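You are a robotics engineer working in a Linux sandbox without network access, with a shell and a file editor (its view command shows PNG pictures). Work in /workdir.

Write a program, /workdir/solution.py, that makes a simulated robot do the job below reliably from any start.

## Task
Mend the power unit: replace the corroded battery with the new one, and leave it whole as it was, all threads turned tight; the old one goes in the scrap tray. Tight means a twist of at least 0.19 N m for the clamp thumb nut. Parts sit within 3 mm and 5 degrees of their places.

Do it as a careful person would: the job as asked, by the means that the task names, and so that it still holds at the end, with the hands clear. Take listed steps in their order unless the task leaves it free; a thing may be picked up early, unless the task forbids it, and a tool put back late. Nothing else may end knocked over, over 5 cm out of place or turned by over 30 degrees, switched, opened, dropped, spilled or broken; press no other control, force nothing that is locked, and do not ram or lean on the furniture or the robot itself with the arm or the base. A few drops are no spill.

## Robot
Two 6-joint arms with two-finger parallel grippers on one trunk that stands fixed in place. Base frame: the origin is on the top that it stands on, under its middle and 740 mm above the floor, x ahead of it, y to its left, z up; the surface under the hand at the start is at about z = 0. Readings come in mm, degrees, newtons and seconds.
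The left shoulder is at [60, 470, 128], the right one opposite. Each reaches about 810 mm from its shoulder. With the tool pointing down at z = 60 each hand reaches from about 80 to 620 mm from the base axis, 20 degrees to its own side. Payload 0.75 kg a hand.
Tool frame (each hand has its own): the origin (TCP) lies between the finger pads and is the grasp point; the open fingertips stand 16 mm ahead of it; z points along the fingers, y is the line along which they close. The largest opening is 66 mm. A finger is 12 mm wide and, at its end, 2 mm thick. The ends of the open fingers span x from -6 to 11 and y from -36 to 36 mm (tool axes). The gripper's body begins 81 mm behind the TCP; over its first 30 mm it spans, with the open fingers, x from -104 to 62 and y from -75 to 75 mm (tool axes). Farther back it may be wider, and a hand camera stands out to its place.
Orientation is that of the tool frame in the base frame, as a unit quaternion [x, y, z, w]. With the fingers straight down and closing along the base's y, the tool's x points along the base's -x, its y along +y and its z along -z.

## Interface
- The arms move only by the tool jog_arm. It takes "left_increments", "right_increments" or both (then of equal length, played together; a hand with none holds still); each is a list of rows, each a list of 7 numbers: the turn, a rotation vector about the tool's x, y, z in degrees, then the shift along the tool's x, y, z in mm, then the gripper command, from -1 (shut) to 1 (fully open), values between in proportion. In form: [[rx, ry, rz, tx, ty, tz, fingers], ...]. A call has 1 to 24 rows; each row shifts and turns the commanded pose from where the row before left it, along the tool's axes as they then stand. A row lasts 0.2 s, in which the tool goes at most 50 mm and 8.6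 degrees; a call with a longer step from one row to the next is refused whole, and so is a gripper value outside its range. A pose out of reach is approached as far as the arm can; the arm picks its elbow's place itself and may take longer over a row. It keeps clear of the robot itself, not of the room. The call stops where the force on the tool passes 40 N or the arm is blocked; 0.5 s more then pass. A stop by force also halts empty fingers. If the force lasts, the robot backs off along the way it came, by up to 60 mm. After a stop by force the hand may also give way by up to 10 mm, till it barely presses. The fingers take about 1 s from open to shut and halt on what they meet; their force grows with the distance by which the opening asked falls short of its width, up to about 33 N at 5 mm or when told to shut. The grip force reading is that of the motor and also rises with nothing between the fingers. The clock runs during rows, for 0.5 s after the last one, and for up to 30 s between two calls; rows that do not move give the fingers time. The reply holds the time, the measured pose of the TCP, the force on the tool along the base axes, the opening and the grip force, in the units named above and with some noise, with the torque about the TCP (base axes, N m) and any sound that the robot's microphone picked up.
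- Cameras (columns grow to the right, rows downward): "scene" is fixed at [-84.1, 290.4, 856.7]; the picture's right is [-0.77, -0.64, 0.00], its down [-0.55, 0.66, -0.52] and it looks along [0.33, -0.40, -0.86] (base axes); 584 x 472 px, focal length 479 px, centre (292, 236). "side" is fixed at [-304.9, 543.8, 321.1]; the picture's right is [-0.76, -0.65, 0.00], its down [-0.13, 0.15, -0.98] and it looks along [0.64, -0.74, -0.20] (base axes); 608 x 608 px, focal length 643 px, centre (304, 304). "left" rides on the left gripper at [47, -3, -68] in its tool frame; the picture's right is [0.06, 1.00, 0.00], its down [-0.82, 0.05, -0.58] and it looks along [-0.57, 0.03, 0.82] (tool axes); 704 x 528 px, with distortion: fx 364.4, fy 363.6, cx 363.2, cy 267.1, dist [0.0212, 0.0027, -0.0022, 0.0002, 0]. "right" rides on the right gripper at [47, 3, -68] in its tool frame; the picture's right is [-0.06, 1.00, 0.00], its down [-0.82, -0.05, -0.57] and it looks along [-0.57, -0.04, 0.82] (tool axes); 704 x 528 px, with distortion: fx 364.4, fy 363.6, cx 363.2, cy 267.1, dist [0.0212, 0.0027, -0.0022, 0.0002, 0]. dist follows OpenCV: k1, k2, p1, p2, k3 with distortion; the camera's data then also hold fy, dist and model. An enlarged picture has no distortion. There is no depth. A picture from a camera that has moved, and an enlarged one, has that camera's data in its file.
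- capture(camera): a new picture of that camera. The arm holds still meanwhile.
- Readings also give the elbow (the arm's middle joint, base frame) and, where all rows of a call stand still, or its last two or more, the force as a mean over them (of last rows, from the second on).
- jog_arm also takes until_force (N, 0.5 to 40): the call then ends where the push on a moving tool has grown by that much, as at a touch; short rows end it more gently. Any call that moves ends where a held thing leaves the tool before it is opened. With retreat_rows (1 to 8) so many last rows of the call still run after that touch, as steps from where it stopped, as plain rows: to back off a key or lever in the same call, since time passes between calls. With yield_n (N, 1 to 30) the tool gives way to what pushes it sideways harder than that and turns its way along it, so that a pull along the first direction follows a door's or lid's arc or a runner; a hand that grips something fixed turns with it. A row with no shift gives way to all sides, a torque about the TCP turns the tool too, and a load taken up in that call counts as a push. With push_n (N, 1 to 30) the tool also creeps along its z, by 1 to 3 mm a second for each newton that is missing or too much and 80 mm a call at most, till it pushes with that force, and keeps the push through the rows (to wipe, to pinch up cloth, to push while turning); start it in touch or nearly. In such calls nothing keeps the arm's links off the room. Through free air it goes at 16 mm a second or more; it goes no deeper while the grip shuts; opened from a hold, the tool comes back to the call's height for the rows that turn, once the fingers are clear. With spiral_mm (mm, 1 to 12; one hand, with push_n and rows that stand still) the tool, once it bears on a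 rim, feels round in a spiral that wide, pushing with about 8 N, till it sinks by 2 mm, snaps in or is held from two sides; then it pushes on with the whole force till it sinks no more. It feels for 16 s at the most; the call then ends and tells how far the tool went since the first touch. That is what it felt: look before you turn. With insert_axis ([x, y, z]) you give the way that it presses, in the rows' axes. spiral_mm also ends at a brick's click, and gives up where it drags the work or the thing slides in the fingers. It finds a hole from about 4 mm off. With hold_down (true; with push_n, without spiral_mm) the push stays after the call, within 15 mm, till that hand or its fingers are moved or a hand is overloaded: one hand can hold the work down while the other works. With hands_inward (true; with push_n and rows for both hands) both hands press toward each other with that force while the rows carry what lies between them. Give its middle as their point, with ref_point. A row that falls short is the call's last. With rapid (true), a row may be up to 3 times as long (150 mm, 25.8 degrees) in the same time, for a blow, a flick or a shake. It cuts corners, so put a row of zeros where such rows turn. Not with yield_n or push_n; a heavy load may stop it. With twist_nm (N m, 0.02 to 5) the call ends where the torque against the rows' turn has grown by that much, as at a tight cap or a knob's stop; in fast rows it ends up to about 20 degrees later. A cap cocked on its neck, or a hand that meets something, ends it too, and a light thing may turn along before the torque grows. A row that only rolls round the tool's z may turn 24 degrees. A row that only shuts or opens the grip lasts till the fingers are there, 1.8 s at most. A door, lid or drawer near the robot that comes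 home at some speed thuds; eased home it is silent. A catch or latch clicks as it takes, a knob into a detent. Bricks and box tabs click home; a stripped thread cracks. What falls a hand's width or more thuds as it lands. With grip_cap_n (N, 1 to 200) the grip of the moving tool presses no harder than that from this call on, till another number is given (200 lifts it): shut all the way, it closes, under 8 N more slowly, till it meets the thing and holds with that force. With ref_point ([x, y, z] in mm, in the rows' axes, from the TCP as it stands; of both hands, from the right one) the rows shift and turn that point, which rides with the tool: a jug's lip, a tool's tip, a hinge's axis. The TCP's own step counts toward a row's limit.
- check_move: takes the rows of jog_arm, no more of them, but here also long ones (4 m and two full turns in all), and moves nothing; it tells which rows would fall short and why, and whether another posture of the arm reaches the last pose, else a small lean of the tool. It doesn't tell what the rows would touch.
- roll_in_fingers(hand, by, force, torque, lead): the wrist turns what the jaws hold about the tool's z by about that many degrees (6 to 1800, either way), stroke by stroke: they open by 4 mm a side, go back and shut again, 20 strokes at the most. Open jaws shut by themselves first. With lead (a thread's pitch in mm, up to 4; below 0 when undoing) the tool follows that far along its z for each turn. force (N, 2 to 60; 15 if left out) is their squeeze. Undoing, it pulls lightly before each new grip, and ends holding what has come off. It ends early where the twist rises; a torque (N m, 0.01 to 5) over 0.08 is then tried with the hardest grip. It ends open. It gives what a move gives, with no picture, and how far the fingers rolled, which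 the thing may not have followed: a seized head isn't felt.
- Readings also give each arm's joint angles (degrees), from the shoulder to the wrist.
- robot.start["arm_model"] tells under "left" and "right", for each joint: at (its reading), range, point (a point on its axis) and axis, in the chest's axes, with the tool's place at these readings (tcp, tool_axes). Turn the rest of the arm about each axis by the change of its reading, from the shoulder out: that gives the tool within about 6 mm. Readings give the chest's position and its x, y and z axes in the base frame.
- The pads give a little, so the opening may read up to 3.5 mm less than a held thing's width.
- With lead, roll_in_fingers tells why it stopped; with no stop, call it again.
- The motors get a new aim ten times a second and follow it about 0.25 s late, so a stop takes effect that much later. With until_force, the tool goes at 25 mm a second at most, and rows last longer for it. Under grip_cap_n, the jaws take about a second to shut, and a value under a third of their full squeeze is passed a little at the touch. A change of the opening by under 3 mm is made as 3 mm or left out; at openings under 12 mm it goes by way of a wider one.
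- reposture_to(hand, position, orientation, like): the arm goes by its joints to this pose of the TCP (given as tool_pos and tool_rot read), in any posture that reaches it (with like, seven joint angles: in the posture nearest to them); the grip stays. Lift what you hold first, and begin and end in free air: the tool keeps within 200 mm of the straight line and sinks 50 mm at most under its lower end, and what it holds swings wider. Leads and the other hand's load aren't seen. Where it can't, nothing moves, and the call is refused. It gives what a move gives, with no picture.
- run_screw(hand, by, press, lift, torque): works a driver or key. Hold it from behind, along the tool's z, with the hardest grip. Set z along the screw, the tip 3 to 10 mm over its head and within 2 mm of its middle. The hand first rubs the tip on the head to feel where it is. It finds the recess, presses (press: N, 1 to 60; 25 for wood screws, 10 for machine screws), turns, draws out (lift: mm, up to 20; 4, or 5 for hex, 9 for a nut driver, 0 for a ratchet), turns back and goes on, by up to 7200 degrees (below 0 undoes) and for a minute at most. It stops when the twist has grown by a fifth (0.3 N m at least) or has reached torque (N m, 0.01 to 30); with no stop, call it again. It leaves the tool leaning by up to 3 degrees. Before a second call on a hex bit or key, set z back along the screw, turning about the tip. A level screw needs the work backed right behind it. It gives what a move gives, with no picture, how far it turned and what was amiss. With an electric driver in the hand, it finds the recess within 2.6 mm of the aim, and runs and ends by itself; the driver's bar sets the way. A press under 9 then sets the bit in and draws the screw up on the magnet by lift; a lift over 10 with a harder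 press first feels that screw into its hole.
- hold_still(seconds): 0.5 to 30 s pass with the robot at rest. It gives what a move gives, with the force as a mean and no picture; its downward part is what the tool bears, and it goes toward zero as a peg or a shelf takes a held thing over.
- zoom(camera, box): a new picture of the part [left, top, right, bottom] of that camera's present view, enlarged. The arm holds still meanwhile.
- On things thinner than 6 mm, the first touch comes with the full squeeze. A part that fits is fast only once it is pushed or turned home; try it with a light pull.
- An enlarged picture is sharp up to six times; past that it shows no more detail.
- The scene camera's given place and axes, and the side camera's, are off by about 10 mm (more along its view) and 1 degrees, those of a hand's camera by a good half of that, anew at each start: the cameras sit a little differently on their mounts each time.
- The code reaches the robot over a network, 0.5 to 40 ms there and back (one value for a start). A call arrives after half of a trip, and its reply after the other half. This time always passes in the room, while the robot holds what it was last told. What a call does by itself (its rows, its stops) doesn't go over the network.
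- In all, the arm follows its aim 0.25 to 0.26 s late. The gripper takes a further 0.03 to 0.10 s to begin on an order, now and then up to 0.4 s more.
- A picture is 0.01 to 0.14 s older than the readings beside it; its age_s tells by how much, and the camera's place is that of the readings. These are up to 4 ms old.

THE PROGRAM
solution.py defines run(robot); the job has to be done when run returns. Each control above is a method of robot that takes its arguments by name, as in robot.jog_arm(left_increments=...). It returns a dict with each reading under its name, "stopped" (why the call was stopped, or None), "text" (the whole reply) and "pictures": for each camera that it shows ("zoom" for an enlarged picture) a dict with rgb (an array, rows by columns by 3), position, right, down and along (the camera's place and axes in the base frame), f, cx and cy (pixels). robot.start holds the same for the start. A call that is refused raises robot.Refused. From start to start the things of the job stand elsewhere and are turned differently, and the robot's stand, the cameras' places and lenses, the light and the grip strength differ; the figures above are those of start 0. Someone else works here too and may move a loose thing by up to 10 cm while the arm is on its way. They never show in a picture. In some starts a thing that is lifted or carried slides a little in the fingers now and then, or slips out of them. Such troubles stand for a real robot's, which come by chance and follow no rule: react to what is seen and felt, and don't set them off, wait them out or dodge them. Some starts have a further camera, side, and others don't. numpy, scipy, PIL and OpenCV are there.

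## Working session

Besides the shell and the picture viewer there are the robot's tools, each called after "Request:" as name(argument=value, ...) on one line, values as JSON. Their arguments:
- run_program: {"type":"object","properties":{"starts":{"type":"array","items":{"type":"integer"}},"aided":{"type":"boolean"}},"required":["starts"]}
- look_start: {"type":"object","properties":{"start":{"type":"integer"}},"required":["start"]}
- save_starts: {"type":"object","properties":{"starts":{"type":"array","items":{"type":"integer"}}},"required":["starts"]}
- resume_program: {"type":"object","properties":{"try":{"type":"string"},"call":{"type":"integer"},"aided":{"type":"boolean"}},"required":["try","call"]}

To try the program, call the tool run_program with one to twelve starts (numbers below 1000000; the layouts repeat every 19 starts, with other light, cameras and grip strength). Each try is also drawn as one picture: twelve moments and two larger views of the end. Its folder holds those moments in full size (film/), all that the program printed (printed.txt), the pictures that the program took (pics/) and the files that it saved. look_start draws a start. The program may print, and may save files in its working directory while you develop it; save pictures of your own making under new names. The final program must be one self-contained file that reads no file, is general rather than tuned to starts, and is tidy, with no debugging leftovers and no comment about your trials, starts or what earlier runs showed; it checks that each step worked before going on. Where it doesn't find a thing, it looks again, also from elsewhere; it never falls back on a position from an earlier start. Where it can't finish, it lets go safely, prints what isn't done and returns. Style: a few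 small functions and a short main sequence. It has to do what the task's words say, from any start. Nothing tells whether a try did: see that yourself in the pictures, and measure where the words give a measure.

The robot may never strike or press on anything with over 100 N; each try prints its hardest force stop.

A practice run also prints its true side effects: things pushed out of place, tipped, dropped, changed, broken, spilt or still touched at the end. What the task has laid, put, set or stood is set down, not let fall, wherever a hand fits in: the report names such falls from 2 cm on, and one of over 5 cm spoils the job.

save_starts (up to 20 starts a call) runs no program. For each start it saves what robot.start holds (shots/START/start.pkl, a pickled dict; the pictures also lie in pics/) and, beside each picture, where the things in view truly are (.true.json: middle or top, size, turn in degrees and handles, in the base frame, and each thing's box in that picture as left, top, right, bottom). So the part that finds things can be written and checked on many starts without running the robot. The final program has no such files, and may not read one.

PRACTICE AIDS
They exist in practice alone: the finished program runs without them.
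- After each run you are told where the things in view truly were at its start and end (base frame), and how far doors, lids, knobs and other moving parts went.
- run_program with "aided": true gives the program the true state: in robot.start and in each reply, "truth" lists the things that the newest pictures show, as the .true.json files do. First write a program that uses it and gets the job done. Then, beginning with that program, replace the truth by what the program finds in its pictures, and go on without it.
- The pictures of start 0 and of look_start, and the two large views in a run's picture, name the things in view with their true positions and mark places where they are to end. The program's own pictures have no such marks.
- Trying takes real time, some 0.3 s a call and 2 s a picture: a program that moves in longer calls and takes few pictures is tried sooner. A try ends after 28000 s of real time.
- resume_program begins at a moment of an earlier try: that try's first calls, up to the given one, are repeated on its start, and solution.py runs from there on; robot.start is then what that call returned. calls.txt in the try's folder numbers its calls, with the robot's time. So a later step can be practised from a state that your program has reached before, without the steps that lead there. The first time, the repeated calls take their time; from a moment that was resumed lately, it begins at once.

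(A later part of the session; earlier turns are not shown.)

```bash
cd /workdir; cat src/a_base.py
```

```text
"""Replace the battery of the power unit. Lengths are in mm, angles in degrees.

Each hand camera matches solid models of the things to the edges in its picture. A few such
views of the unit calibrate the arms; a fresh view precedes every grasp and every fitting.
"""
from contextlib import suppress

import cv2
import numpy as np
from numpy.linalg import inv, norm
from scipy.optimize import least_squares
from scipy.spatial import ConvexHull
from scipy.spatial.transform import Rotation


class Trouble(Exception):
    """A step did not work out."""


# ---------------------------------------------------------------- geometry

def pose(shift=(0, 0, 0), turn=(0, 0, 0)):
    T = np.eye(4)
    T[:3, :3] = cv2.Rodrigues(np.radians(np.array(turn, float)))[0]
    T[:3, 3] = shift
    return T


def pose_of(origin, axes):
    return pose(origin, Rotation.from_matrix(np.transpose(axes)).as_rotvec(degrees=True))


def down(point, yaw):
    """The tool at a point, fingers down."""
    return pose(point, (0, 0, yaw)) @ pose(turn=(0, 180, 0))


def raised(T, height):
    return pose((0, 0, height)) @ T


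def heading(T):
    return np.degrees(np.arctan2(-T[0, 1], T[1, 1]))


def upright(T, height=0):
    return pose((*T[:2, 3], height), (0, 0, heading(T)))


def gap(A, B):
    """The shift and the turn that take pose A to pose B."""
    turn = Rotation.from_matrix(B[:3, :3] @ A[:3, :3].T).as_rotvec(degrees=True)
    return np.r_[B[:3, 3] - A[:3, 3], turn]


def apply(T, points):
    return np.asarray(points, float) @ T[:3, :3].T + T[:3, 3]


def grid(*axes):
    return np.stack(np.meshgrid(*axes, indexing="ij"), -1).reshape(-1, len(axes)).astype(float)


class Solid:
    """A coloured convex body. One that is not 'matched' only hides others."""

    def __init__(self, corners, colour, matched=True):
        self.corners, self.colour, self.matched = np.array(corners, float), colour, matched
        hull = ConvexHull(self.corners)
        faces = hull.equations
        self.planes = faces[np.unique(faces.round(5), axis=0, return_index=True)[1]]
        edges = np.array([(i, j, *np.delete(hull.simplices[i], k))
                          for i, near in enumerate(hull.neighbors) for k, j in enumerate(near)
                          if j > i and faces[i, :3] @ faces[j, :3] < 0.99999])
        self.edge_faces, self.edges = faces[edges[:, :2]], self.corners[edges[:, 2:]]

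    def heights(self, points):
        return points @ self.planes[:, :3].T + self.planes[:, 3]

    def hit(self, eye, rays):
        slope = rays @ self.planes[:, :3].T
        reach = -self.heights(eye) / np.where(abs(slope) < 1e-9, 1e-9, slope)
        enter = np.where(slope <= -1e-9, reach, 0).max(1)
        leave = np.where(slope > -1e-9, reach, np.inf).min(1)
        return np.where(enter < leave, enter, np.inf)


def box(x, y, z, colour, bevel=0, matched=True):
    corners = grid(x, y, z)
    if bevel:
        inward = np.sign(corners.mean(0) - corners) * bevel
        corners = np.vstack([corners + inward * axes for axes in 1 - np.eye(3)])
    return Solid(corners, colour, matched)


def drum(y, radius, z, colour):
    angles = np.arange(12) * np.pi / 6
    corners = [(radius * np.cos(a), y + radius * np.sin(a), h) for a in angles for h in z]
    return Solid(corners, colour, matched=False)


def walls(x, y, z, thick, colour):
    return [box((x[0], x[0] + thick), y, z, colour), box((x[1] - thick, x[1]), y, z, colour),
            box(x, (y[0], y[0] + thick), z, colour), box(x, (y[1] - thick, y[1]), z, colour)]


def cast(bodies, eye, rays):
    """How far each ray goes till it meets one of the bodies, and the colour there."""
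    depth, colour = np.full(len(rays), np.inf), np.tile(np.array(TABLE, float), (len(rays), 1))
    for solids, T in bodies:
        own_eye, own_rays = apply(inv(T), eye), rays @ T[:3, :3]
        for solid in solids:
            reach = solid.hit(own_eye, own_rays)
            colour[reach < depth] = solid.colour
            depth = np.minimum(reach, depth)
    return depth, colour


# ---------------------------------------------------------------- the things

TABLE, CREAM, BLACK, DARK = (120, 122, 120), (205, 195, 170), (40, 38, 36), (58, 56, 54)
GREY, STEEL, RED, BLUE = (112, 104, 90), (150, 150, 150), (160, 35, 30), (30, 80, 160)
YELLOW, GREEN, BOARD, LIME = (220, 165, 30), (38, 100, 55), (18, 72, 42), (60, 140, 70)
STUDS = (-68, 68)

UNIT = [box((-47, 103), (-100, 160), (0, 6.3), CREAM),
        *walls((-47, 103), (-100, 160), (0, 22.7), 2.8, CREAM)[1:],
        *walls((-26.15, 26.15), (-53.15, 53.15), (6.3, 18.1), 3.8, BLACK),
        box((63.9, 98.3), (-84.7, 75.1), (6.3, 9.7), BOARD),
        box((91, 98.5), (-67, 62), (9.7, 20), LIME, matched=False),
        box((-26, -7.6), (112.2, 148), (6.3, 20), LIME),
        box((27.2, 88.5), (104.7, 149.9), (6.3, 39.4), DARK),
        box((43, 72.9), (100.3, 154), (6.3, 45.2), YELLOW, bevel=4.8),
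        box((30.3, 47.7), (27.1, 44.7), (6.3, 58.4), BLACK),
        box((30.3, 47.7), (-44.7, -27.1), (6.3, 58.4), RED),
        *[box((35, 43), (y - 4, y + 4), (58.4, 64.8), YELLOW, matched=False) for y in (-36, 36)],
        *[drum(y, 3, (6.3, 77), STEEL) for y in STUDS]]
TRAY = [box((-60, 60), (-85, 85), (0, 4), RED), *walls((-60, 60), (-85, 85), (0, 30), 3, RED)]
CONNECTOR = [box((-18.6, 18.6), (-45.8, 45.8), (0, 10), YELLOW),
             box((-7, 7), (-20, 20), (10, 26), YELLOW),
             box((-1, 4), (-36, -30), (10, 10.1), RED, matched=False),
             box((3, 6), (31, 39), (10, 10.1), BLACK, matched=False)]
BAR = [box((-8.85, 8.85), (-81.85, 81.85), (0, 10), BLUE)]
NUT = [drum(0, 12, (0, 12), STEEL)]
ARM_BASE = [drum(0, 112, (0, 90), DARK)]


def battery(colour):
    return [box((-21.35, 21.35), (-48.35, 48.35), (0, 52), colour),
            box((10, 21), (-45, -27), (52, 52.2), RED), box((10, 21), (27, 45), (52, 52.2), BLACK),
            *[box((12, 19), (y - 3.5, y + 3.5), (52, 55), STEEL, matched=False) for y in (-36, 36)]]


def gripper(opening):
    """The fingers, their carriers and the camera, in the tool frame."""
    solids = [box((30, 70), (-25, 25), (-100, -58), BLACK, matched=False)]
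    for side in (1, -1):
        def section(x, y, z):
            return grid(x, side * (opening / 2 + np.array(y)), [z])
        tip, knuckle = section((-2, 8), (0, 1.6), 16), section((-14.6, 18), (3, 16.8), -24)
        root = [*section((-15, 20), (2, 30), -24), *section((-25, 36), (3, 45), -55)]
        solids += [Solid([*tip, *knuckle], BLACK), Solid(root, BLACK, matched=False)]
    return solids


class Thing:
    """Its frame stands on the middle of its foot, with y along its length."""

    def __init__(self, name, solids, grip=0, width=0, seat=(0, 0, 0), entry=0):
        self.name, self.solids = name, solids
        self.grip = grip            # height of the TCP when it is held
        self.width = width          # across the fingers
        self.seat = pose(seat)      # its place in the unit
        self.entry = entry          # height over the seat at which it first meets the unit
        self.carrier, self.place, self.lost = None, None, False

    @property
    def pose(self):
        return self.carrier.pose @ self.place if self.carrier else self.place

    def put(self, T, carrier=None):
        """Note where it is, and whether the unit or an arm carries it."""
        self.carrier, self.place = carrier, inv(carrier.pose) @ T if carrier else T


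# ---------------------------------------------------------------- seeing

def camera_pose(data):
    return pose_of(data["position"], [data["right"], data["down"], data["along"]])


class Picture:
    """A camera's picture; 'fingers' are the bodies that always stand in its way."""

    def __init__(self, data, place=None, fingers=()):
        self.image = cv2.GaussianBlur(data["rgb"].astype(np.float32), (0, 0), 0.7)
        self.place, self.fingers = camera_pose(data) if place is None else place, list(fingers)
        self.focal = np.array([data["f"], data.get("fy", data["f"])])
        self.centre = np.array([data["cx"], data["cy"]]) - 0.5
        self.dist = np.array(data.get("dist", np.zeros(5)), float)

    def pixels(self, T, points):
        seen = apply(inv(self.place) @ T, points)
        xy = seen[..., :2] / np.maximum(seen[..., 2:], 1e-3)
        r2 = np.minimum((xy * xy).sum(-1, keepdims=True), 4)
        k1, k2, p1, p2, _ = self.dist
        scale = 1 + k1 * r2 + k2 * r2 * r2 + 2 * (xy @ (p2, p1))[..., None]
        return (xy * scale + r2 * (p2, p1)) * self.focal + self.centre

    def trace(self, bodies, pixels):
        flat = ((pixels - self.centre) / self.focal).reshape(-1, 1, 2)
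        xy = cv2.undistortPoints(flat, np.eye(3), self.dist)[:, 0]
        rays = np.c_[xy, np.ones(len(xy))] @ self.place[:3, :3].T
        return cast([*bodies, *self.fingers], self.place[:3, 3], rays)

    def shows(self, pixels):
        return ((pixels > 4) & (pixels < np.array(self.image.shape[1::-1]) - 5)).all(-1)

    def clear(self):
        """An image that is 1 where no finger is in the way and 0 elsewhere."""
        rows, columns = self.image.shape[:2]
        pixels = grid(np.arange(2, rows, 4), np.arange(2, columns, 4))[:, ::-1]
        free = np.isinf(self.trace([], pixels)[0]).reshape(len(range(2, rows, 4)), -1)
        return cv2.resize(cv2.erode(free.astype(np.float32), None), (columns, rows))


def sample(image, pixels):
    return cv2.remap(image, pixels.astype(np.float32), None, cv2.INTER_LINEAR)


def shades(rgb):
    """Hue and, with less weight, brightness; other light only adds a constant to them."""
    mix = np.array([[1, -1, 0], [0.5, 0.5, -1], [0.15, 0.15, 0.15]], np.float32)
    return np.log(np.float32(rgb) + 12) @ mix.T


def marks(bodies, eye, count, margin=14):
    """Points that the eye sees on a thing and on the table around it, with their colours."""
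    corners = np.vstack([apply(T, solid.corners) for solids, T in bodies for solid in solids])
    shadow = (eye + (corners - eye) * eye[2] / np.maximum(eye[2] - corners[:, 2:], 50))[:, :2]
    low, size = shadow.min(0) - margin, np.ptp(shadow, axis=0) + 2 * margin
    counts = np.ceil(size * np.sqrt(count / size.prod()))
    rays = grid(*[a + s * (np.arange(n) + 0.5) / n for a, s, n in zip(low, size, counts)], [0]) - eye
    depth, colour = cast(bodies, eye, rays)
    return eye + np.minimum(depth, 1)[:, None] * rays, colour


def spot(picture, bodies, middle, span):
    """A thing's rough pose on the table, within a span around a point, and how well it fits."""
    image, clear = shades(picture.image), picture.clear()
    neutral = (clear > 0.95) & (norm(image[..., :2], axis=-1) < 0.4)
    image = cv2.GaussianBlur(np.dstack([image - np.median(image[neutral], axis=0), clear]), (0, 0), 1.5)
    best, around = pose((*middle, 0)), np.arange(0, 360, 15)
    for turns, reach, step, count in ((around[::2], span, 14, 70), (around, (42, 42), 7, 200),
                                      (grid(range(-12, 13, 3), (0, 180)).sum(1), (9, 9), 3, 900)):
        shifts, results = grid(*[np.arange(-r, r + 1, step) for r in reach], [0]), []
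        for T in (best @ pose(turn=(0, 0, yaw)) for yaw in turns):
            points, colours = marks(bodies, apply(inv(T), picture.place[:3, 3]), count)
            found = sample(image, picture.pixels(pose(), apply(T, points) + shifts[:, None]))
            shown = found[..., 3:] > 0.95
            a, b = shown * found[..., :3], shown * (shades(colours) - shades(TABLE))
            energy = np.maximum((a * a + b * b).sum((1, 2)), 1.2 * (b * b).sum((1, 2)).max() + 1e-3)
            score = 2 * (a * b).sum((1, 2)) / energy * np.minimum(1, shown.mean((1, 2)) / 0.6)
            results.append((score.max(), pose(shifts[score.argmax()]) @ T))
        score, best = max(results, key=lambda result: result[0])
    return best, score


def outline(picture, bodies, T, others, spacing):
    """Points on the visible outlines: in the model, in the picture, the normals, the colour steps."""
    eye, rows = apply(inv(T), picture.place[:3, 3]), []
    for solid in (solid for solid in bodies[0][0] if solid.matched):
        facing = solid.edge_faces @ (*eye, 1) > 0
        for a, b in solid.edges[facing[:, 0] != facing[:, 1]]:
            count = round(norm(b - a) * picture.focal[0] / norm((a + b) / 2 - eye) / spacing) or 1
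            rows += [(a + (b - a) * (k + 0.5) / count, b - a, solid.corners.mean(0), solid.colour)
                     for k in range(count)]
    points, along, inside, colour = np.transpose(rows, (1, 0, 2))
    pixels = picture.pixels(T, points)
    normal = (picture.pixels(T, points + 0.001 * along) - pixels)[:, ::-1] * (1, -1)
    inward = picture.pixels(T, points + 0.01 * (inside - points)) - pixels
    normal *= (-np.sign((inward * normal).sum(1)) / (norm(normal, axis=1) + 1e-12))[:, None]
    depth = apply(inv(picture.place) @ T, points)[:, 2]
    scene = [(solids, T @ place) for solids, place in bodies] + others
    (behind, beside), (before, own) = (picture.trace(scene, pixels + s * normal) for s in (1.5, -1.5))
    step = colour - beside
    keep = (picture.shows(pixels) & (own == colour).all(1) & (behind > depth - 3)
            & (abs(before - depth) < 25) & (norm(step, axis=1) > 25))
    if keep.sum() < 25:
        raise Trouble("too little of the thing is in view")
    return points[keep], pixels[keep], normal[keep], step[keep]


def nudged(T, change, pivot):
    return T @ pose((0, 0, pivot)) @ pose(change[:3], change[3:]) @ pose((0, 0, -pivot))


def pixel_rates(picture, T, points, pivot):
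    """How the points move in the picture with each of the six ways to change the pose."""
    now = picture.pixels(T, points)
    return np.array([picture.pixels(nudged(T, e / 100, pivot), points) - now for e in np.eye(6)]) * 100


def search_edges(picture, bodies, T, others, doubt, pivot):
    """Try many poses about T, from coarse to fine, for the one whose outline lies on edges."""
    points, pixels, normal, step = outline(picture, bodies, T, others, 7)
    rates = pixel_rates(picture, T, points, pivot) * doubt[:, None, None]
    ways, effect, parts = np.linalg.svd((rates * normal).sum(-1) / np.sqrt(len(points)), False)
    weight = effect ** 2 / (effect ** 2 + 0.3) @ parts ** 2     # favours the few points that fix a way
    weight = (weight / weight.sum() + 1 / len(weight)) / 2
    size = norm(step, axis=1, keepdims=True)
    step = (step / size / (size + 30)).astype(np.float32)
    rng = np.random.default_rng(0)
    tries, blur = rng.normal(0, 1.3, (3000, 6)), max(effect[0] / 3, 2)
    while True:
        image, at = cv2.GaussianBlur(picture.image, (0, 0), 0.6 * blur), np.tensordot(tries, rates, 1)
        inner, outer = (np.clip(pixels + at + s * normal, 0, np.array(image.shape[1::-1]) - 1)
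                        for s in (-blur, blur))
        rise = np.einsum("tpc,pc->tp", sample(image, inner) - sample(image, outer), step)
        tries = tries[np.argsort(0.0015 * (tries ** 2).sum(1) - np.tanh(2 * rise) @ weight)[:60]]
        if blur <= 1.5:
            return nudged(T, tries[0] * doubt, pivot)
        spread = rng.normal(size=(1500, 6)) * np.minimum(0.5 * blur / (effect + 1e-6), 1)
        tries, blur = np.vstack([tries, rng.choice(tries, 1500) + spread @ ways.T]), 0.72 * blur


def nearest_edges(picture, pixels, normal, step, reach):
    """How far along each normal the expected colour step lies, and whether there is one."""
    offsets = np.arange(-reach - 2, reach + 3)
    profile = sample(picture.image, pixels[:, None] + offsets[:, None] * normal[:, None])
    rise = np.einsum("poc,pc->po", profile[:, :-2] - profile[:, 2:], step / norm(step, axis=1)[:, None])
    before, here, after, offsets = rise[:, :-2], rise[:, 1:-1], rise[:, 2:], offsets[2:-2]
    merit = (here >= before) * (here >= after) * (here > 5) * np.sqrt(abs(here))
    best = np.arange(len(pixels)), (merit * np.exp(-0.5 * (offsets / reach) ** 2)).argmax(1)
    fraction = 0.5 * (before - after) / np.minimum(before - 2 * here + after, -1e-6)
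    return offsets[best[1]] + np.clip(fraction[best], -0.5, 0.5), merit[best] > 0


def fit_edges(picture, bodies, guess, others, doubt, pivot):
    """The pose that lays the outline on the picture's edges, and the share of it that fits."""
    doubt = np.array(doubt, float)
    T = search_edges(picture, bodies, guess, others, doubt, pivot)
    for reach in (5, 4, 3, 2):
        points, pixels, normal, step = outline(picture, bodies, T, others, 5)
        miss, found = nearest_edges(picture, pixels, normal, step, reach)
        rates = (pixel_rates(picture, T, points, pivot) * normal).sum(-1)
        moved = gap(pose(), pose((0, 0, -pivot)) @ inv(guess) @ T @ pose((0, 0, pivot)))
        change = np.zeros(6)
        for scale in reach / np.array([2, 3, 4, 5, 5]):
            weight = 0.6 * found / (1 + ((miss - change @ rates) / scale) ** 2) ** 2
            change = np.linalg.solve(rates * weight @ rates.T + np.diag(doubt ** -2),
                                     rates @ (weight * miss) - moved / doubt ** 2)
        T = nudged(T, change, pivot)
    return T, np.mean(found & (abs(miss - change @ rates) < 1))


def fit_rings(picture, guess, span, scale=4):
    """A nut's pose from the circles of its hole and its rim, and how clearly they show."""
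    def plane(half):
        steps = np.arange(-half * scale, half * scale + 1) / scale
        return grid(steps, steps, [12]).reshape(len(steps), len(steps), 3)

    points, ring = plane(span + 13), plane(13) @ (1, 1j, 0)
    pixels = picture.pixels(guess, points)
    image = cv2.GaussianBlur(np.log(sample(picture.image, pixels).mean(-1) + 20), (0, 0), 1)
    slope = (np.gradient(image, axis=0) + 1j * np.gradient(image, axis=1)) * scale
    slope *= sample(picture.clear(), pixels) > 0.95
    lines = slope ** 2 / (abs(slope) ** 2 + 0.05 ** 2)
    score = 1
    for field, order, radius, width in ((lines, 2, 3.3, 0.4), (lines, 2, 11, 0.7)):
        band = np.exp(-0.5 * ((abs(ring) - radius) / width) ** 2)
        kernel = band / band.sum() * np.exp(1j * order * np.angle(ring))
        match = sum(cv2.matchTemplate(part(field).astype(np.float32), part(kernel).astype(np.float32),
                                      cv2.TM_CCORR) for part in (np.real, np.imag))
        score = score * np.sqrt(np.maximum(match, 0))
    best = np.array(np.unravel_index(score.argmax(), score.shape)) / scale - span
    return guess @ pose((*best, 0)), score.max()
```

```bash
cd /workdir; cat src/b_arm.py
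```

```text
# ---------------------------------------------------------------- the arms

JOINTS = [0, 1, 3, 4, 5, 6]                             # the model's third joint is fixed
LAG = np.array([0.2, 0.9, 0.45, 0.1, 0.2, 0.2])         # friction leaves each joint about this far behind
FINE = np.array([0.04, 0.1, 0.06, 0.08, 0.08, 0.2])     # smaller steps are not worth making
SHOULDER = np.eye(6)[1]
WRIST, STRETCH, REACH = 200, 590, 568                   # wrist to TCP; shoulder to wrist; to work
OVER_ALL = 95                                           # clears everything on the unit


class Arm:
    """Poses are true ones: the joint readings 'q' with the calibrated 'offset' added."""

    def __init__(self, robot, name):
        self.robot, self.name = robot, name
        model, chest = robot.start["arm_model"][name], np.array(robot.start["chest position"])
        self.points, self.axes, self.zero, self.limits = (
            np.array(model[key])[JOINTS] for key in ("point", "axis", "at", "range"))
        self.points += chest
        self.shoulder, self.home = self.points[1], pose_of(chest + model["tcp"], model["tool_axes"])
        self.sense = np.sign(self.axes[5] @ self.home[:3, 2])
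        self.offset, self.opening, self.held, self.views = np.zeros(6), 66, None, []
        self.read(robot.start)
        self.aim, self.sag, self.lag, self.went = self.q, np.zeros(6), LAG, np.zeros(6)
        self.mount = self.rough_mount = inv(self.pose) @ camera_pose(robot.start["pictures"][name])

    def chain(self, q):
        """The tool's pose at these joint angles, and its rates of change with them."""
        T, axes, points = pose(), [], []
        for point, axis, angle in zip(self.points, self.axes, q - self.zero):
            axes.append(T[:3, :3] @ axis)
            points.append(apply(T, point))
            turn = pose(turn=axis * angle)
            turn[:3, 3] = point - apply(turn, point)
            T = T @ turn
        T = T @ self.home
        return T, np.hstack([np.radians(np.cross(axes, T[:3, 3] - points)), axes]).T

    def solve(self, goal, q):
        for _ in range(40):
            T, rates = self.chain(q)
            step = np.linalg.lstsq(rates, gap(T, goal), rcond=None)[0]
            q = q + step / max(1, abs(step).max() / 15)
            if abs(step).max() < 0.01:
                break
        return (q + 180) % 360 - 180

    def joints_for(self, goal):
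        """The readings at a pose; the tool leans outward if it can't get there otherwise."""
        outward = goal[:3, 3] - self.shoulder
        lean, T = pose(turn=np.cross(outward, (0, 0, 1)) / norm(outward[:2])), goal.copy()
        for _ in range(60):
            if norm(outward - WRIST * T[:3, 2]) > STRETCH:
                T[:3, :3] = lean[:3, :3] @ T[:3, :3]
        q = self.solve(T, self.q + self.offset) - self.offset
        return np.clip(q, self.limits[:, 0] + 2, self.limits[:, 1] - 2)

    def distance(self, T):
        return norm(T[:2, 3] - self.shoulder[:2])

    @property
    def pose(self):
        return self.chain(self.q + self.offset)[0]

    def read(self, reply):
        pos, rot, angles, self.width, self.force, self.torque = (reply[f"{self.name}_{key}"] for key in (
            "tool_pos", "tool_rot", "joint angles", "gripper_width", "ft_force", "torque"))
        self.q = self.solve(pose_of(pos, Rotation.from_quat(rot).as_matrix().T), np.array(angles)[JOINTS])
        return reply

    def picture(self):
        data = self.robot.capture(camera=self.name)["pictures"][self.name]
        return Picture(data, self.pose @ self.mount, [(gripper(self.width)[1:], self.pose)])

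    def jog(self, aims, wait=0):
        """Lead the joints' aim through these angles, then wait for so many rows."""
        at, rows = self.chain(self.aim)[0], []
        pace = 1.3 if self.held and self.held.width > 40 else 2.8       # a hurried shoulder stalls
        for aim in aims:
            goal, lift = self.chain(aim)[0], self.aim[1] - aim[1]
            step, self.aim = gap(pose(), inv(at) @ goal), aim
            for left in range(int(max(norm(step[:3]) / 45, norm(step[3:]) / 8, lift / pace)) + 1, 0, -1):
                step = gap(pose(), inv(at) @ goal) / left
                rows.append([*step[3:].round(3).tolist(), *step[:3].round(2).tolist()])
                at = at @ pose(rows[-1][3:], rows[-1][:3])
        return self.play(rows + [[0] * 6] * wait)

    def play(self, rows, **options):
        rows, heard = [[*row, float(self.opening / 33 - 1)] for row in rows], ""
        for first in range(0, len(rows), 24):
            call = {self.name + "_increments": rows[first:first + 24], **options}
            reply = self.read(self.robot.jog_arm(**call))
            heard += reply["text"]
            if self.held and self.width < self.held.width - 6:
                self.release().lost = True
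                reply["stopped"] = "the part has slipped out of the fingers"
            if reply["stopped"]:
                self.aim = self.q
                raise Trouble(reply["stopped"])
        return heard

    def ease(self):
        """Aim where the joints are, so that they neither push nor creep on."""
        self.jog([self.q - self.sag])

    def move(self, goal, step=30, touching=False):
        """Go in a straight line, each joint aimed ahead by as much as friction holds it back."""
        start, way = self.pose[:3, 3], self.joints_for(goal) - self.q
        count, path = int(max(norm(goal[:3, 3] - start) / step, abs(way).max() / 7)) + 1, [self.q]
        for part in np.arange(1, count + 1) / count:
            T = self.chain(self.q + self.offset + part * way)[0]
            T[:3, 3] = start + part * (goal[:3, 3] - start)
            path.append(self.joints_for(T))
        going = np.sign(np.diff(path, axis=0)) * (abs(way) > FINE)
        heard = self.jog(path[1:] - self.sag + going * self.lag, wait=1 if touching else 3)
        if not touching:
            self.learn(going[-1], self.q - path[-1])
        return heard

    def learn(self, going, miss):
        """Put a miss down to sag or, in a joint that has turned back, to friction as well."""
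        turned = going * self.went < 0
        self.sag = np.clip(self.sag + miss * abs(going) * np.where(turned, 0.5, 0.8), -2.5, 2.5)
        self.lag = np.clip(self.lag - 0.2 * miss * going * turned, LAG / 3, LAG * 2)
        self.went = np.where(going, going, self.went)

    def settle(self, goal, within=0.5):
        """Move and correct, till the tool is within so many mm sideways and as many degrees."""
        for _ in range(12):
            if norm(gap(self.pose, goal) * (1, 1, 0.4, 0.7, 0.7, 0.7)) < within:
                break
            self.move(goal, step=10)
            if self.force[2] > 14:
                raise Trouble("something is in the tool's way")
        self.ease()

    def hover(self, goal, height):
        """The pose above a goal from which the shoulder alone leads down to it."""
        return self.chain(self.joints_for(goal) + self.offset - SHOULDER * np.degrees(height / self.distance(goal)))[0]

    def dip(self, depth):
        """Sink by the shoulder alone, which keeps the tool best on its line; whether it touched."""
        level, angle = self.pose[2, 3] - depth, np.degrees(depth / self.distance(self.pose))
        self.jog([self.aim + SHOULDER * (self.lag + angle * part) for part in (0.5, 1)], wait=3)
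        return self.pose[2, 3] > level + 2

    def feel_around(self):
        """Press down and search in a spiral for the way in."""
        self.ease()
        with suppress(Trouble):
            self.play([[0] * 6] * 3, push_n=8, spiral_mm=3)
        with suppress(Trouble):         # only a stop tells where the search has left the aim
            self.play([[0, 0, 0, 0, 0, 1.5]] * 12, until_force=2)

    def travel(self, goal):
        """Go up, across and down, so that the fingers and what they hold clear the unit."""
        level = OVER_ALL + (self.held.grip if self.held else 16)
        if norm(gap(self.pose, goal)[[0, 1, 5]]) > 15:
            if self.pose[2, 3] < level - 5:
                self.rise(level - self.pose[2, 3], step=20)
            if goal[2, 3] < level:
                self.move(raised(goal, level - goal[2, 3]))
        self.move(goal, step=20 if goal[2, 3] < level else 30)

    def lower(self, goal, force):
        """Sink toward a pose and on past it, till something pushes back this hard or snaps in."""
        going = np.sign(self.joints_for(raised(goal, -5)) - self.joints_for(goal))
        for height in np.arange(self.pose[2, 3] - goal[2, 3] - 1, -12 - force, -2):
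            heard = self.jog([self.joints_for(raised(goal, height)) - self.sag + going * self.lag])
            if self.force[2] > force or "snap" in heard:
                return heard
        raise Trouble("nothing was felt under the tool")

    def twist(self, angle, **options):
        """Roll the wrist alone to this angle, counted clockwise from its middle."""
        turn = angle - self.sense * self.aim[5]
        count = int(abs(turn) / 22) + 1
        step = round(float(turn) / count, 2)
        self.aim = self.aim + (0, 0, 0, 0, 0, self.sense * step * count)
        self.play([[0, 0, step, 0, 0, 0]] * count, **options)

    def gives(self):
        """Whether what the fingers hold follows a light pull."""
        self.ease()
        level, aim = self.pose[2, 3] + 1.5, self.aim
        for angle in np.arange(0.5, 3, 0.25):
            self.jog([aim - SHOULDER * angle], wait=1)
            if self.pose[2, 3] > level:
                return True
            if self.force[2] < -8:
                break
        self.ease()
        return False

    def open(self, opening):
        self.opening = min(opening, 66)
        self.play([[0] * 6] * 3)

    def grip(self, thing):
        self.open(0)
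        if abs(self.width - thing.width) > 4:
            raise Trouble(f"the fingers missed the {thing.name}")

    def hold(self, thing, grasp):
        thing.carrier, thing.place, self.held = self, inv(grasp), thing

    def release(self):
        thing, self.held = self.held, None
        thing.put(thing.pose)
        return thing

    def rise(self, height, step=8):
        self.move(raised(self.pose, height), step)

    def rest(self):
        goal = down((260, self.shoulder[1], 250), 0)
        if norm(gap(self.pose, goal)) > 40:
            self.travel(goal)


def calibrate(arms, unit):
    """Find the joint offsets and camera mounts under which all views agree on the unit's pose."""
    def misfit(x):
        unit.put(pose((*x[:2], 0), (0, 0, x[2])))
        errors = []
        for arm, own in zip(arms, x[3:].reshape(-1, 12)):
            arm.offset, arm.mount = own[:6], pose(own[6:9], own[9:]) @ arm.rough_mount
            errors += [own / (4, 2, 2, 4, 4, 4, 3, 1, 1, 0.7, 0.7, 0.3)]
            errors += [gap(arm.chain(q + arm.offset)[0] @ arm.mount @ seen, unit.pose)
                       / (0.7, 0.7, 0.7, 0.25, 0.25, 0.25) for q, seen in arm.views]
        return np.concatenate(errors)

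    start = np.r_[gap(pose(), unit.pose)[[0, 1, 5]], np.zeros(12 * len(arms))]
    plain = least_squares(misfit, start, max_nfev=15).x
    misfit(least_squares(misfit, plain, loss="soft_l1", max_nfev=15).x)


def mount_camera(arm):
    """Find where the hand's camera sits, from the outline of the fingers over the bare table."""
    fingers, inward = [(gripper(arm.width)[1:], pose())], -np.sign(arm.shoulder[1])
    for yaw in (30, 0, 60, -30):
        arm.travel(down((260, arm.shoulder[1], 160), inward * yaw))
        picture = Picture(arm.robot.capture(camera=arm.name)["pictures"][arm.name], arm.mount)
        tool, share = fit_edges(picture, fingers, pose(), [], (6, 4, 7, 0.4, 0.4, 0.4), 0)
        if share > 0.55:
            arm.mount = arm.rough_mount = inv(tool) @ arm.mount
            return
    raise Trouble(f"the {arm.name} camera does not show the fingers clearly")
```

```bash
cd /workdir; cat src/c_job.py
```

```text
# ---------------------------------------------------------------- the work place

# How far off a thing may be, along and about its own axes.
SPOTTED, NEARLY, JUST_SEEN = (9, 9, 20, 4, 4, 4), (5, 5, 3, 1.2, 1.2, 3), (2, 2, 1.5, 0.7, 0.7, 1)
IN_FINGERS = (1, 2.5, 2.5, 3, 1, 1)


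class Bench:
    """The arms, and what is known of the things before them."""

    def __init__(self, robot):
        self.robot, self.arms = robot, [Arm(robot, "right"), Arm(robot, "left")]
        self.unit, self.tray = Thing("power unit", UNIT, 60), Thing("scrap tray", TRAY, 30)
        self.old = Thing("old battery", battery(GREY), 48, 43, (0, 0, 7), 12)
        self.new = Thing("new battery", battery(GREEN), 48, 43, (0, 0, 7), 12)
        self.bar = Thing("clamp bar", BAR, 19, 18, (0, 0, 59), 18)
        self.nuts = [Thing("thumb nut", NUT, 20, 24, (0, y, 69), 8) for y in STUDS]
        self.connector = Thing("connector", CONNECTOR, 29, 14, (28.6, 0, 59), 7)
        self.parts = [self.old, self.new, self.bar, *self.nuts, self.connector]
        self.things = [self.unit, self.tray, *self.parts]
        for part in (self.old, self.bar, *self.nuts, self.connector):
            part.carrier, part.place = self.unit, part.seat

    def bodies(self, thing):
        """A thing and the parts on it, in its own frame."""
        return [(thing.solids, pose())] + [(t.solids, t.place) for t in self.things if t.carrier is thing]

    def besides(self, thing):
        """All else that is known to stand on the table."""
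        return [(ARM_BASE, pose(arm.shoulder * (1, 1, 0))) for arm in self.arms] + [
            (t.solids, t.pose) for t in self.things if thing not in (t, t.carrier) and t.place is not None]

    def seat(self, part):
        return self.unit.pose @ part.seat

    def use(self, arm):
        for other in self.arms:
            if other is not arm:
                other.rest()
        return arm

    def nearest(self, T):
        return min(self.arms, key=lambda arm: arm.distance(T))

    def look(self, picture, thing, doubt):
        """Bring a thing's pose up to date from a picture."""
        thing.lost = True
        if thing.solids is NUT:
            T, share = fit_rings(picture, thing.pose, round(3 * max(doubt[:2])))
            if thing.carrier and (share < 0.25 or norm(gap(thing.pose, T)[:3]) < 2):
                T, share = thing.pose, 1        # the fingers hide much of a nut: only a clear shift counts
            elif thing.carrier:
                share = 1
        else:
            T, share = fit_edges(picture, self.bodies(thing), thing.pose, self.besides(thing),
                                 doubt, thing.grip)
        if share < 0.4:
            raise Trouble(f"the {thing.name} is not where it was thought to be")
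        thing.put(T, thing.carrier)
        thing.lost = False

    def hunches(self, thing):
        """Places to look for a thing: where it was, where a fixed camera sees it, then everywhere."""
        if thing.place is not None:
            yield from thing.pose[:2, 3] + grid((0, -90, 90), [0])
        self.use(None)
        for camera in ("scene", "side"):
            if camera in self.robot.start["pictures"]:
                picture = Picture(self.robot.capture(camera=camera)["pictures"][camera])
                yield spot(picture, self.bodies(thing), (280, 0), (240, 560))[0][:2, 3]
        yield from grid((250, 120, 380), (-100, 150, -350, 350))

    def view(self, T, reach, arm=None):
        """An arm and its picture from a pose, or from as near to it as is within this reach."""
        arm = self.use(arm or self.nearest(T))
        back = (arm.shoulder - T[:3, 3]) * (1, 1, 0) * max(0, 1 - reach / arm.distance(T))
        arm.travel(pose(back) @ T)
        return arm, arm.picture()

    def find(self, thing):
        """Search the table for a thing; gives the arm that saw it and that arm's picture."""
        for middle in self.hunches(thing):
            arm, picture = self.view(down((middle[0] - 30, middle[1], 285), 0), 430)
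            T, score = spot(picture, self.bodies(thing), middle, (140, 140))
            if score > 0.55:
                thing.put(T)
                with suppress(Trouble):
                    self.look(picture, thing, NEARLY if arm.views else SPOTTED)
                    return arm, picture
        raise Trouble(f"the {thing.name} can't be found")

    def add_view(self, arm, picture):
        """Use a picture of the unit to calibrate the arms."""
        if not arm.views:
            self.unit.put(spot(picture, self.bodies(self.unit), self.unit.pose[:2, 3], (70, 70))[0])
        with suppress(Trouble):
            self.look(picture, self.unit, NEARLY if len(arm.views) > 1 else SPOTTED)
            arm.views.append((arm.q, inv(picture.place) @ self.unit.pose))
            calibrate(self.arms, self.unit)

    def free_place(self, thing, arms):
        """The nearest pose on the table that these arms reach, with room for thing and gripper."""
        taken = np.vstack([apply(T, a + (b - a) * np.linspace(0, 1, int(norm(b - a) / 8) + 2)[:, None])
                           for solids, T in self.besides(thing) for solid in solids for a, b in solid.edges])
        needs = [(thing.solids, pose())] + [(gripper(thing.width + 20), grasp) for grasp in grasps(thing)]
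        unit, spots = gap(pose(), self.unit.pose), grid(range(60, 400, 10), range(-500, 501, 10), [0])
        reach = [abs(norm(spots[:, :2] - arm.shoulder[:2], axis=1) - 375) - 175 for arm in arms]
        strain = np.max([*reach, 145 - norm(spots, axis=1), (spots[:, 0] - unit[0] - 40) / 3], 0).clip(0)
        spots, strain = spots[strain < 22], strain[strain < 22]
        for point in spots[np.argsort(norm(spots - thing.pose[:3, 3], axis=1) + 50 * strain)]:
            if (norm(taken[:, :2] - point[:2], axis=1).min() > 20
                    and not any(covers(body, point) for body in self.besides(thing))):
                for T in (pose(point, (0, 0, unit[5] + yaw)) for yaw in (0, 90, -90)):
                    if all(solid.heights(apply(inv(T @ place), taken)).max(1).min() > 11
                           for solids, place in needs for solid in solids):
                        return T
        raise Trouble(f"there is no room for the {thing.name}")


def covers(body, point):
    solids, T = body
    return solids[0].heights(apply(inv(T), point + (0, 0, 2))).max() < 0


def grasps(thing):
    return [down((0, 0, thing.grip), yaw) for yaw in (90, -90)]


# ---------------------------------------------------------------- handling the parts

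SWING, THREAD = 165, 6                  # the wrist's turn to either side; mm of stud in a nut
STROKE = 2 * SWING / 360                # mm that a nut travels in one swing
SNUG, TIGHT = 0.2, 0.33                 # N m, as the wrist reads them, its friction included


def best_grasp(arm, thing, *poses):
    """The grasp that needs least turn of the wrist while the thing has these poses."""
    return min(grasps(thing), key=lambda grasp: max(abs(arm.joints_for(T @ grasp)[5]) for T in poses))


def reach_for(bench, arm, thing, destination):
    """Bring the open fingers around a thing, watching it on the way."""
    grasp, watched = best_grasp(arm, thing, thing.pose, destination), thing.carrier or thing
    _, length, height = thing.solids[0].corners.max(0)
    bench.use(arm).open(thing.width + 20)
    arm.travel(thing.pose @ grasp @ pose((length - 25, 0, -70)))
    bench.look(arm.picture(), watched, NEARLY)
    arm.move(raised(thing.pose @ grasp, 42))
    arm.settle(raised(thing.pose @ grasp, height + 28 - thing.grip), 1)
    bench.look(arm.picture(), watched, JUST_SEEN)
    arm.settle(thing.pose @ grasp, 0.6 if thing.solids is NUT else 0.8)


def pick_up(bench, arm, part, destination):
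    """Take a part, from the table or out of the unit, and see how it sits in the fingers."""
    fitted = part.carrier is bench.unit
    reach_for(bench, arm, part, destination)
    if fitted and part.solids is NUT:
        unscrew(arm, part)
    else:
        arm.grip(part)
        hand = inv(part.pose) @ arm.pose
        arm.hold(part, down((0, *hand[1:3, 3]), 90 * np.sign(heading(hand))))
    height = 22 if fitted and part is bench.connector else part.entry + 4 if fitted else 5
    arm.move(raised(arm.pose, height), step=1.5, touching=True)
    arm.rise(10, step=5)
    bench.look(arm.picture(), part, IN_FINGERS)


def face(arm, part, destination):
    """A nut is round: count its turn in the fingers as the one that suits the wrist best."""
    if part.solids is NUT:
        part.place[:3, :3] = best_grasp(arm, part, destination)[:3, :3].T


def let_go(arm):
    thing = arm.release()
    arm.ease()
    arm.open(thing.width + 16)
    arm.rise(35)


def set_down(bench, arm, place):
    part = arm.held
    face(arm, part, place)
    arm.travel(raised(place, 35) @ inv(part.place))
    with suppress(Trouble):
        bench.look(arm.picture(), part, IN_FINGERS)
    arm.move(raised(place, 6) @ inv(part.place), step=4)
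    arm.lower(place @ inv(part.place), 7)
    if part.pose[2, 3] > place[2, 3] + 12:
        raise Trouble(f"something lies under the {part.name}")
    let_go(arm)
    part.put(upright(part.pose, place[2, 3]))


def carry(bench, arm, part, place):
    pick_up(bench, arm, part, place)
    set_down(bench, arm, place)


def regrip(arm, nut, angle):
    """Let go of a nut, turn to this angle, centre the fingers and grip again."""
    arm.open(44)
    arm.twist(angle)
    arm.settle(down(apply(nut.pose, (0, 0, nut.grip + 1)), heading(arm.pose)), 1)
    arm.grip(nut)


def stroke(arm, nut, way):
    """Turn a nut by one swing, up (1) or down (-1) its stud; gives its height over its seat."""
    regrip(arm, nut, way * SWING)
    arm.twist(-way * SWING)
    height = np.clip(gap(nut.seat, nut.place)[2] + way * STROKE, 0, THREAD)
    nut.place = raised(nut.seat, height)
    return height


def unscrew(arm, nut):
    """Undo a nut; the fingers keep hold of it once it is free."""
    for _ in range(16):
        if stroke(arm, nut, 1) > THREAD - 1 and arm.gives():
            return arm.hold(nut, down((0, 0, nut.grip), 0))
    raise Trouble("the thumb nut does not come off")


def line_up(bench, arm, part):
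    """Hold a part just over its seat."""
    def entry():
        return bench.unit.pose @ raised(part.seat, part.entry) @ inv(part.place)

    face(arm, part, bench.seat(part))
    arm.travel(raised(entry(), 25))
    picture = arm.picture()
    bench.look(picture, part, IN_FINGERS)
    bench.look(picture, bench.unit, NEARLY)
    arm.settle(arm.hover(entry(), 6), 1)
    bench.look(arm.picture(), bench.unit, JUST_SEEN)
    if part.solids is NUT:
        before = part.pose
        arm.twist(-SWING)
        part.place = part.place @ pose(turn=(0, 0, gap(part.pose, before)[5]))
    arm.settle(arm.hover(entry(), 5))


def drive_home(bench, arm, part):
    """Push or turn a part that has found its way in; whether it took."""
    if part.solids is NUT:
        arm.twist(SWING)
        return not arm.gives()
    if part is bench.connector:
        return "snap" in arm.lower(bench.seat(part) @ inv(part.place), 32) or not arm.gives()
    arm.lower(bench.seat(part) @ inv(part.place), 14)
    return gap(bench.seat(part), part.pose)[2] < 2.5


def insert(bench, arm, part):
    for attempt in range(6):
        line_up(bench, arm, part)
        if arm.dip(9) and attempt:
            arm.feel_around()
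            arm.dip(1)
        if drive_home(bench, arm, part):
            return
        arm.rise(20, step=5)
    raise Trouble(f"the {part.name} does not go in")


# ---------------------------------------------------------------- the steps

def survey(bench):
    """Find the unit, calibrate both arms on it, then find the tray and the new battery."""
    bench.use(None)
    for arm in bench.arms:
        arm.views = []
        mount_camera(arm)
    bench.add_view(*bench.find(bench.unit))
    for arm in sorted(bench.arms, key=lambda arm: -len(arm.views)):
        for height, yaw in ((210, 0), (150, 90), (140, 0), (150, -90), (160, -170)):
            T = bench.unit.pose @ down((15, 20, height), np.sign(arm.shoulder[1]) * yaw)
            bench.add_view(*bench.view(T, 510, arm))
        if len(arm.views) < 3:
            raise Trouble(f"the {arm.name} arm could not be calibrated")
    bench.unit.lost = False
    bench.find(bench.tray)
    bench.find(bench.new)


def fetch(bench, part):
    """The arm that is to fit a part; the other one first passes it over, if need be."""
    helper, arm = bench.nearest(part.pose), bench.nearest(bench.seat(part))
    if arm.distance(part.pose) > REACH + 5:
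        if helper.distance(bench.seat(part)) < REACH - 45:
            return helper
        carry(bench, helper, part, bench.free_place(part, bench.arms))
    return arm


def take_out(bench, part):
    if part.carrier is bench.unit:
        arm = bench.nearest(part.pose)
        carry(bench, arm, part, bench.free_place(part, [arm]))


def scrap(bench, part):
    """Stand a part in the tray."""
    def in_tray():
        return (abs(apply(inv(bench.tray.pose), part.pose[:3, 3])) < (45, 60, 10)).all()

    if not in_tray():
        bench.find(bench.tray)
        carry(bench, bench.nearest(bench.tray.pose), part, raised(bench.tray.pose, 4))
        bench.look(bench.find(bench.tray)[1], part, NEARLY)
    if not in_tray():
        raise Trouble(f"the {part.name} is not in the tray")


def put_in(bench, part):
    """Fit a part and see that it sits right; a nut is run down to just above the bar."""
    if part.carrier is bench.unit:
        return
    arm = fetch(bench, part)
    pick_up(bench, arm, part, bench.seat(part))
    insert(bench, arm, part)
    if part.solids is NUT:
        arm.release().put(raised(bench.seat(part), THREAD - STROKE), bench.unit)
        while stroke(arm, part, -1) > STROKE:
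            pass
        arm.open(44)
        return arm.rise(25)
    let_go(arm)
    picture = arm.picture()
    bench.look(picture, bench.unit, JUST_SEEN)
    bench.look(picture, part, JUST_SEEN)
    if abs(gap(bench.seat(part), part.pose) / (3, 3, 2.5, 2, 4, 2)).max() > 1:
        raise Trouble(f"the {part.name} does not sit right")
    part.put(bench.seat(part), bench.unit)


def tighten(bench, nut, torque):
    """Turn a nut on in small steps, till the wrist feels this torque."""
    arm = bench.nearest(nut.pose)
    reach_for(bench, arm, nut, nut.pose)
    for _ in range(8):
        regrip(arm, nut, -SWING)
        angle, felt = -SWING, 0
        while angle < SWING - 10 and felt < torque and norm(gap(arm.pose, nut.pose)[:2]) < 2.8:
            angle += np.clip((TIGHT + 0.05 - felt) / 0.033, 3, 12)
            arm.twist(angle)
            felt = arm.torque[2]
        if felt >= torque:
            arm.twist(arm.sense * arm.q[5])
            arm.open(44)
            return arm.rise(25)
    raise Trouble("the thumb nut does not get tight")


def free_hands(bench):
    """Set down what is held, open the fingers and lift them clear."""
    for arm in bench.arms:
        if part := arm.held:
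            set_down(bench, arm, bench.free_place(part, [arm]))
            part.lost = True
        arm.open(max(arm.width + 16, 44))
        if arm.pose[2, 3] < OVER_ALL + 25:
            arm.rise(OVER_ALL + 30 - arm.pose[2, 3])


def recover(bench):
    """After a trouble: free the hands, find what was lost and stand loose parts on the table."""
    free_hands(bench)
    for thing in bench.things:
        if thing.lost:
            bench.find(thing)
    for part in bench.parts:
        if part.place is not None and not part.carrier and part.pose[2, 3] > 6.5:
            arm = bench.nearest(part.pose)
            carry(bench, arm, part, bench.free_place(part, [arm]))


def persist(bench, step, *args):
    """Try a step up to six times; whether it worked."""
    for attempt in range(6):
        try:
            if attempt:
                recover(bench)
            step(bench, *args)
            return True
        except (Trouble, bench.robot.Refused) as trouble:
            print("Trouble:", trouble)
    return False


def plan(bench):
    right, left = bench.nuts
    return [("look the job over", survey),
            ("get the new battery ready", fetch, bench.new),
            ("pull the connector", take_out, bench.connector),
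            ("undo the right nut", take_out, right),
            ("undo the left nut", take_out, left),
            ("lift off the clamp bar", take_out, bench.bar),
            ("put the old battery in the tray", scrap, bench.old),
            ("fit the new battery", put_in, bench.new),
            ("fit the clamp bar", put_in, bench.bar),
            ("run on the left nut", put_in, left),
            ("run on the right nut", put_in, right),
            ("snug the right nut", tighten, right, SNUG),
            ("tighten the left nut", tighten, left, TIGHT),
            ("tighten the right nut", tighten, right, TIGHT),
            ("check the left nut", tighten, left, TIGHT),
            ("plug in the connector", put_in, bench.connector),
            ("take the hands away", Bench.use, None)]


def run(robot):
    bench = Bench(robot)
    steps = plan(bench)
    while steps and persist(bench, *steps[0][1:]):
        steps.pop(0)
    if steps:
        persist(bench, free_hands)
        print("Not done:", "; ".join(step[0] for step in steps))
```

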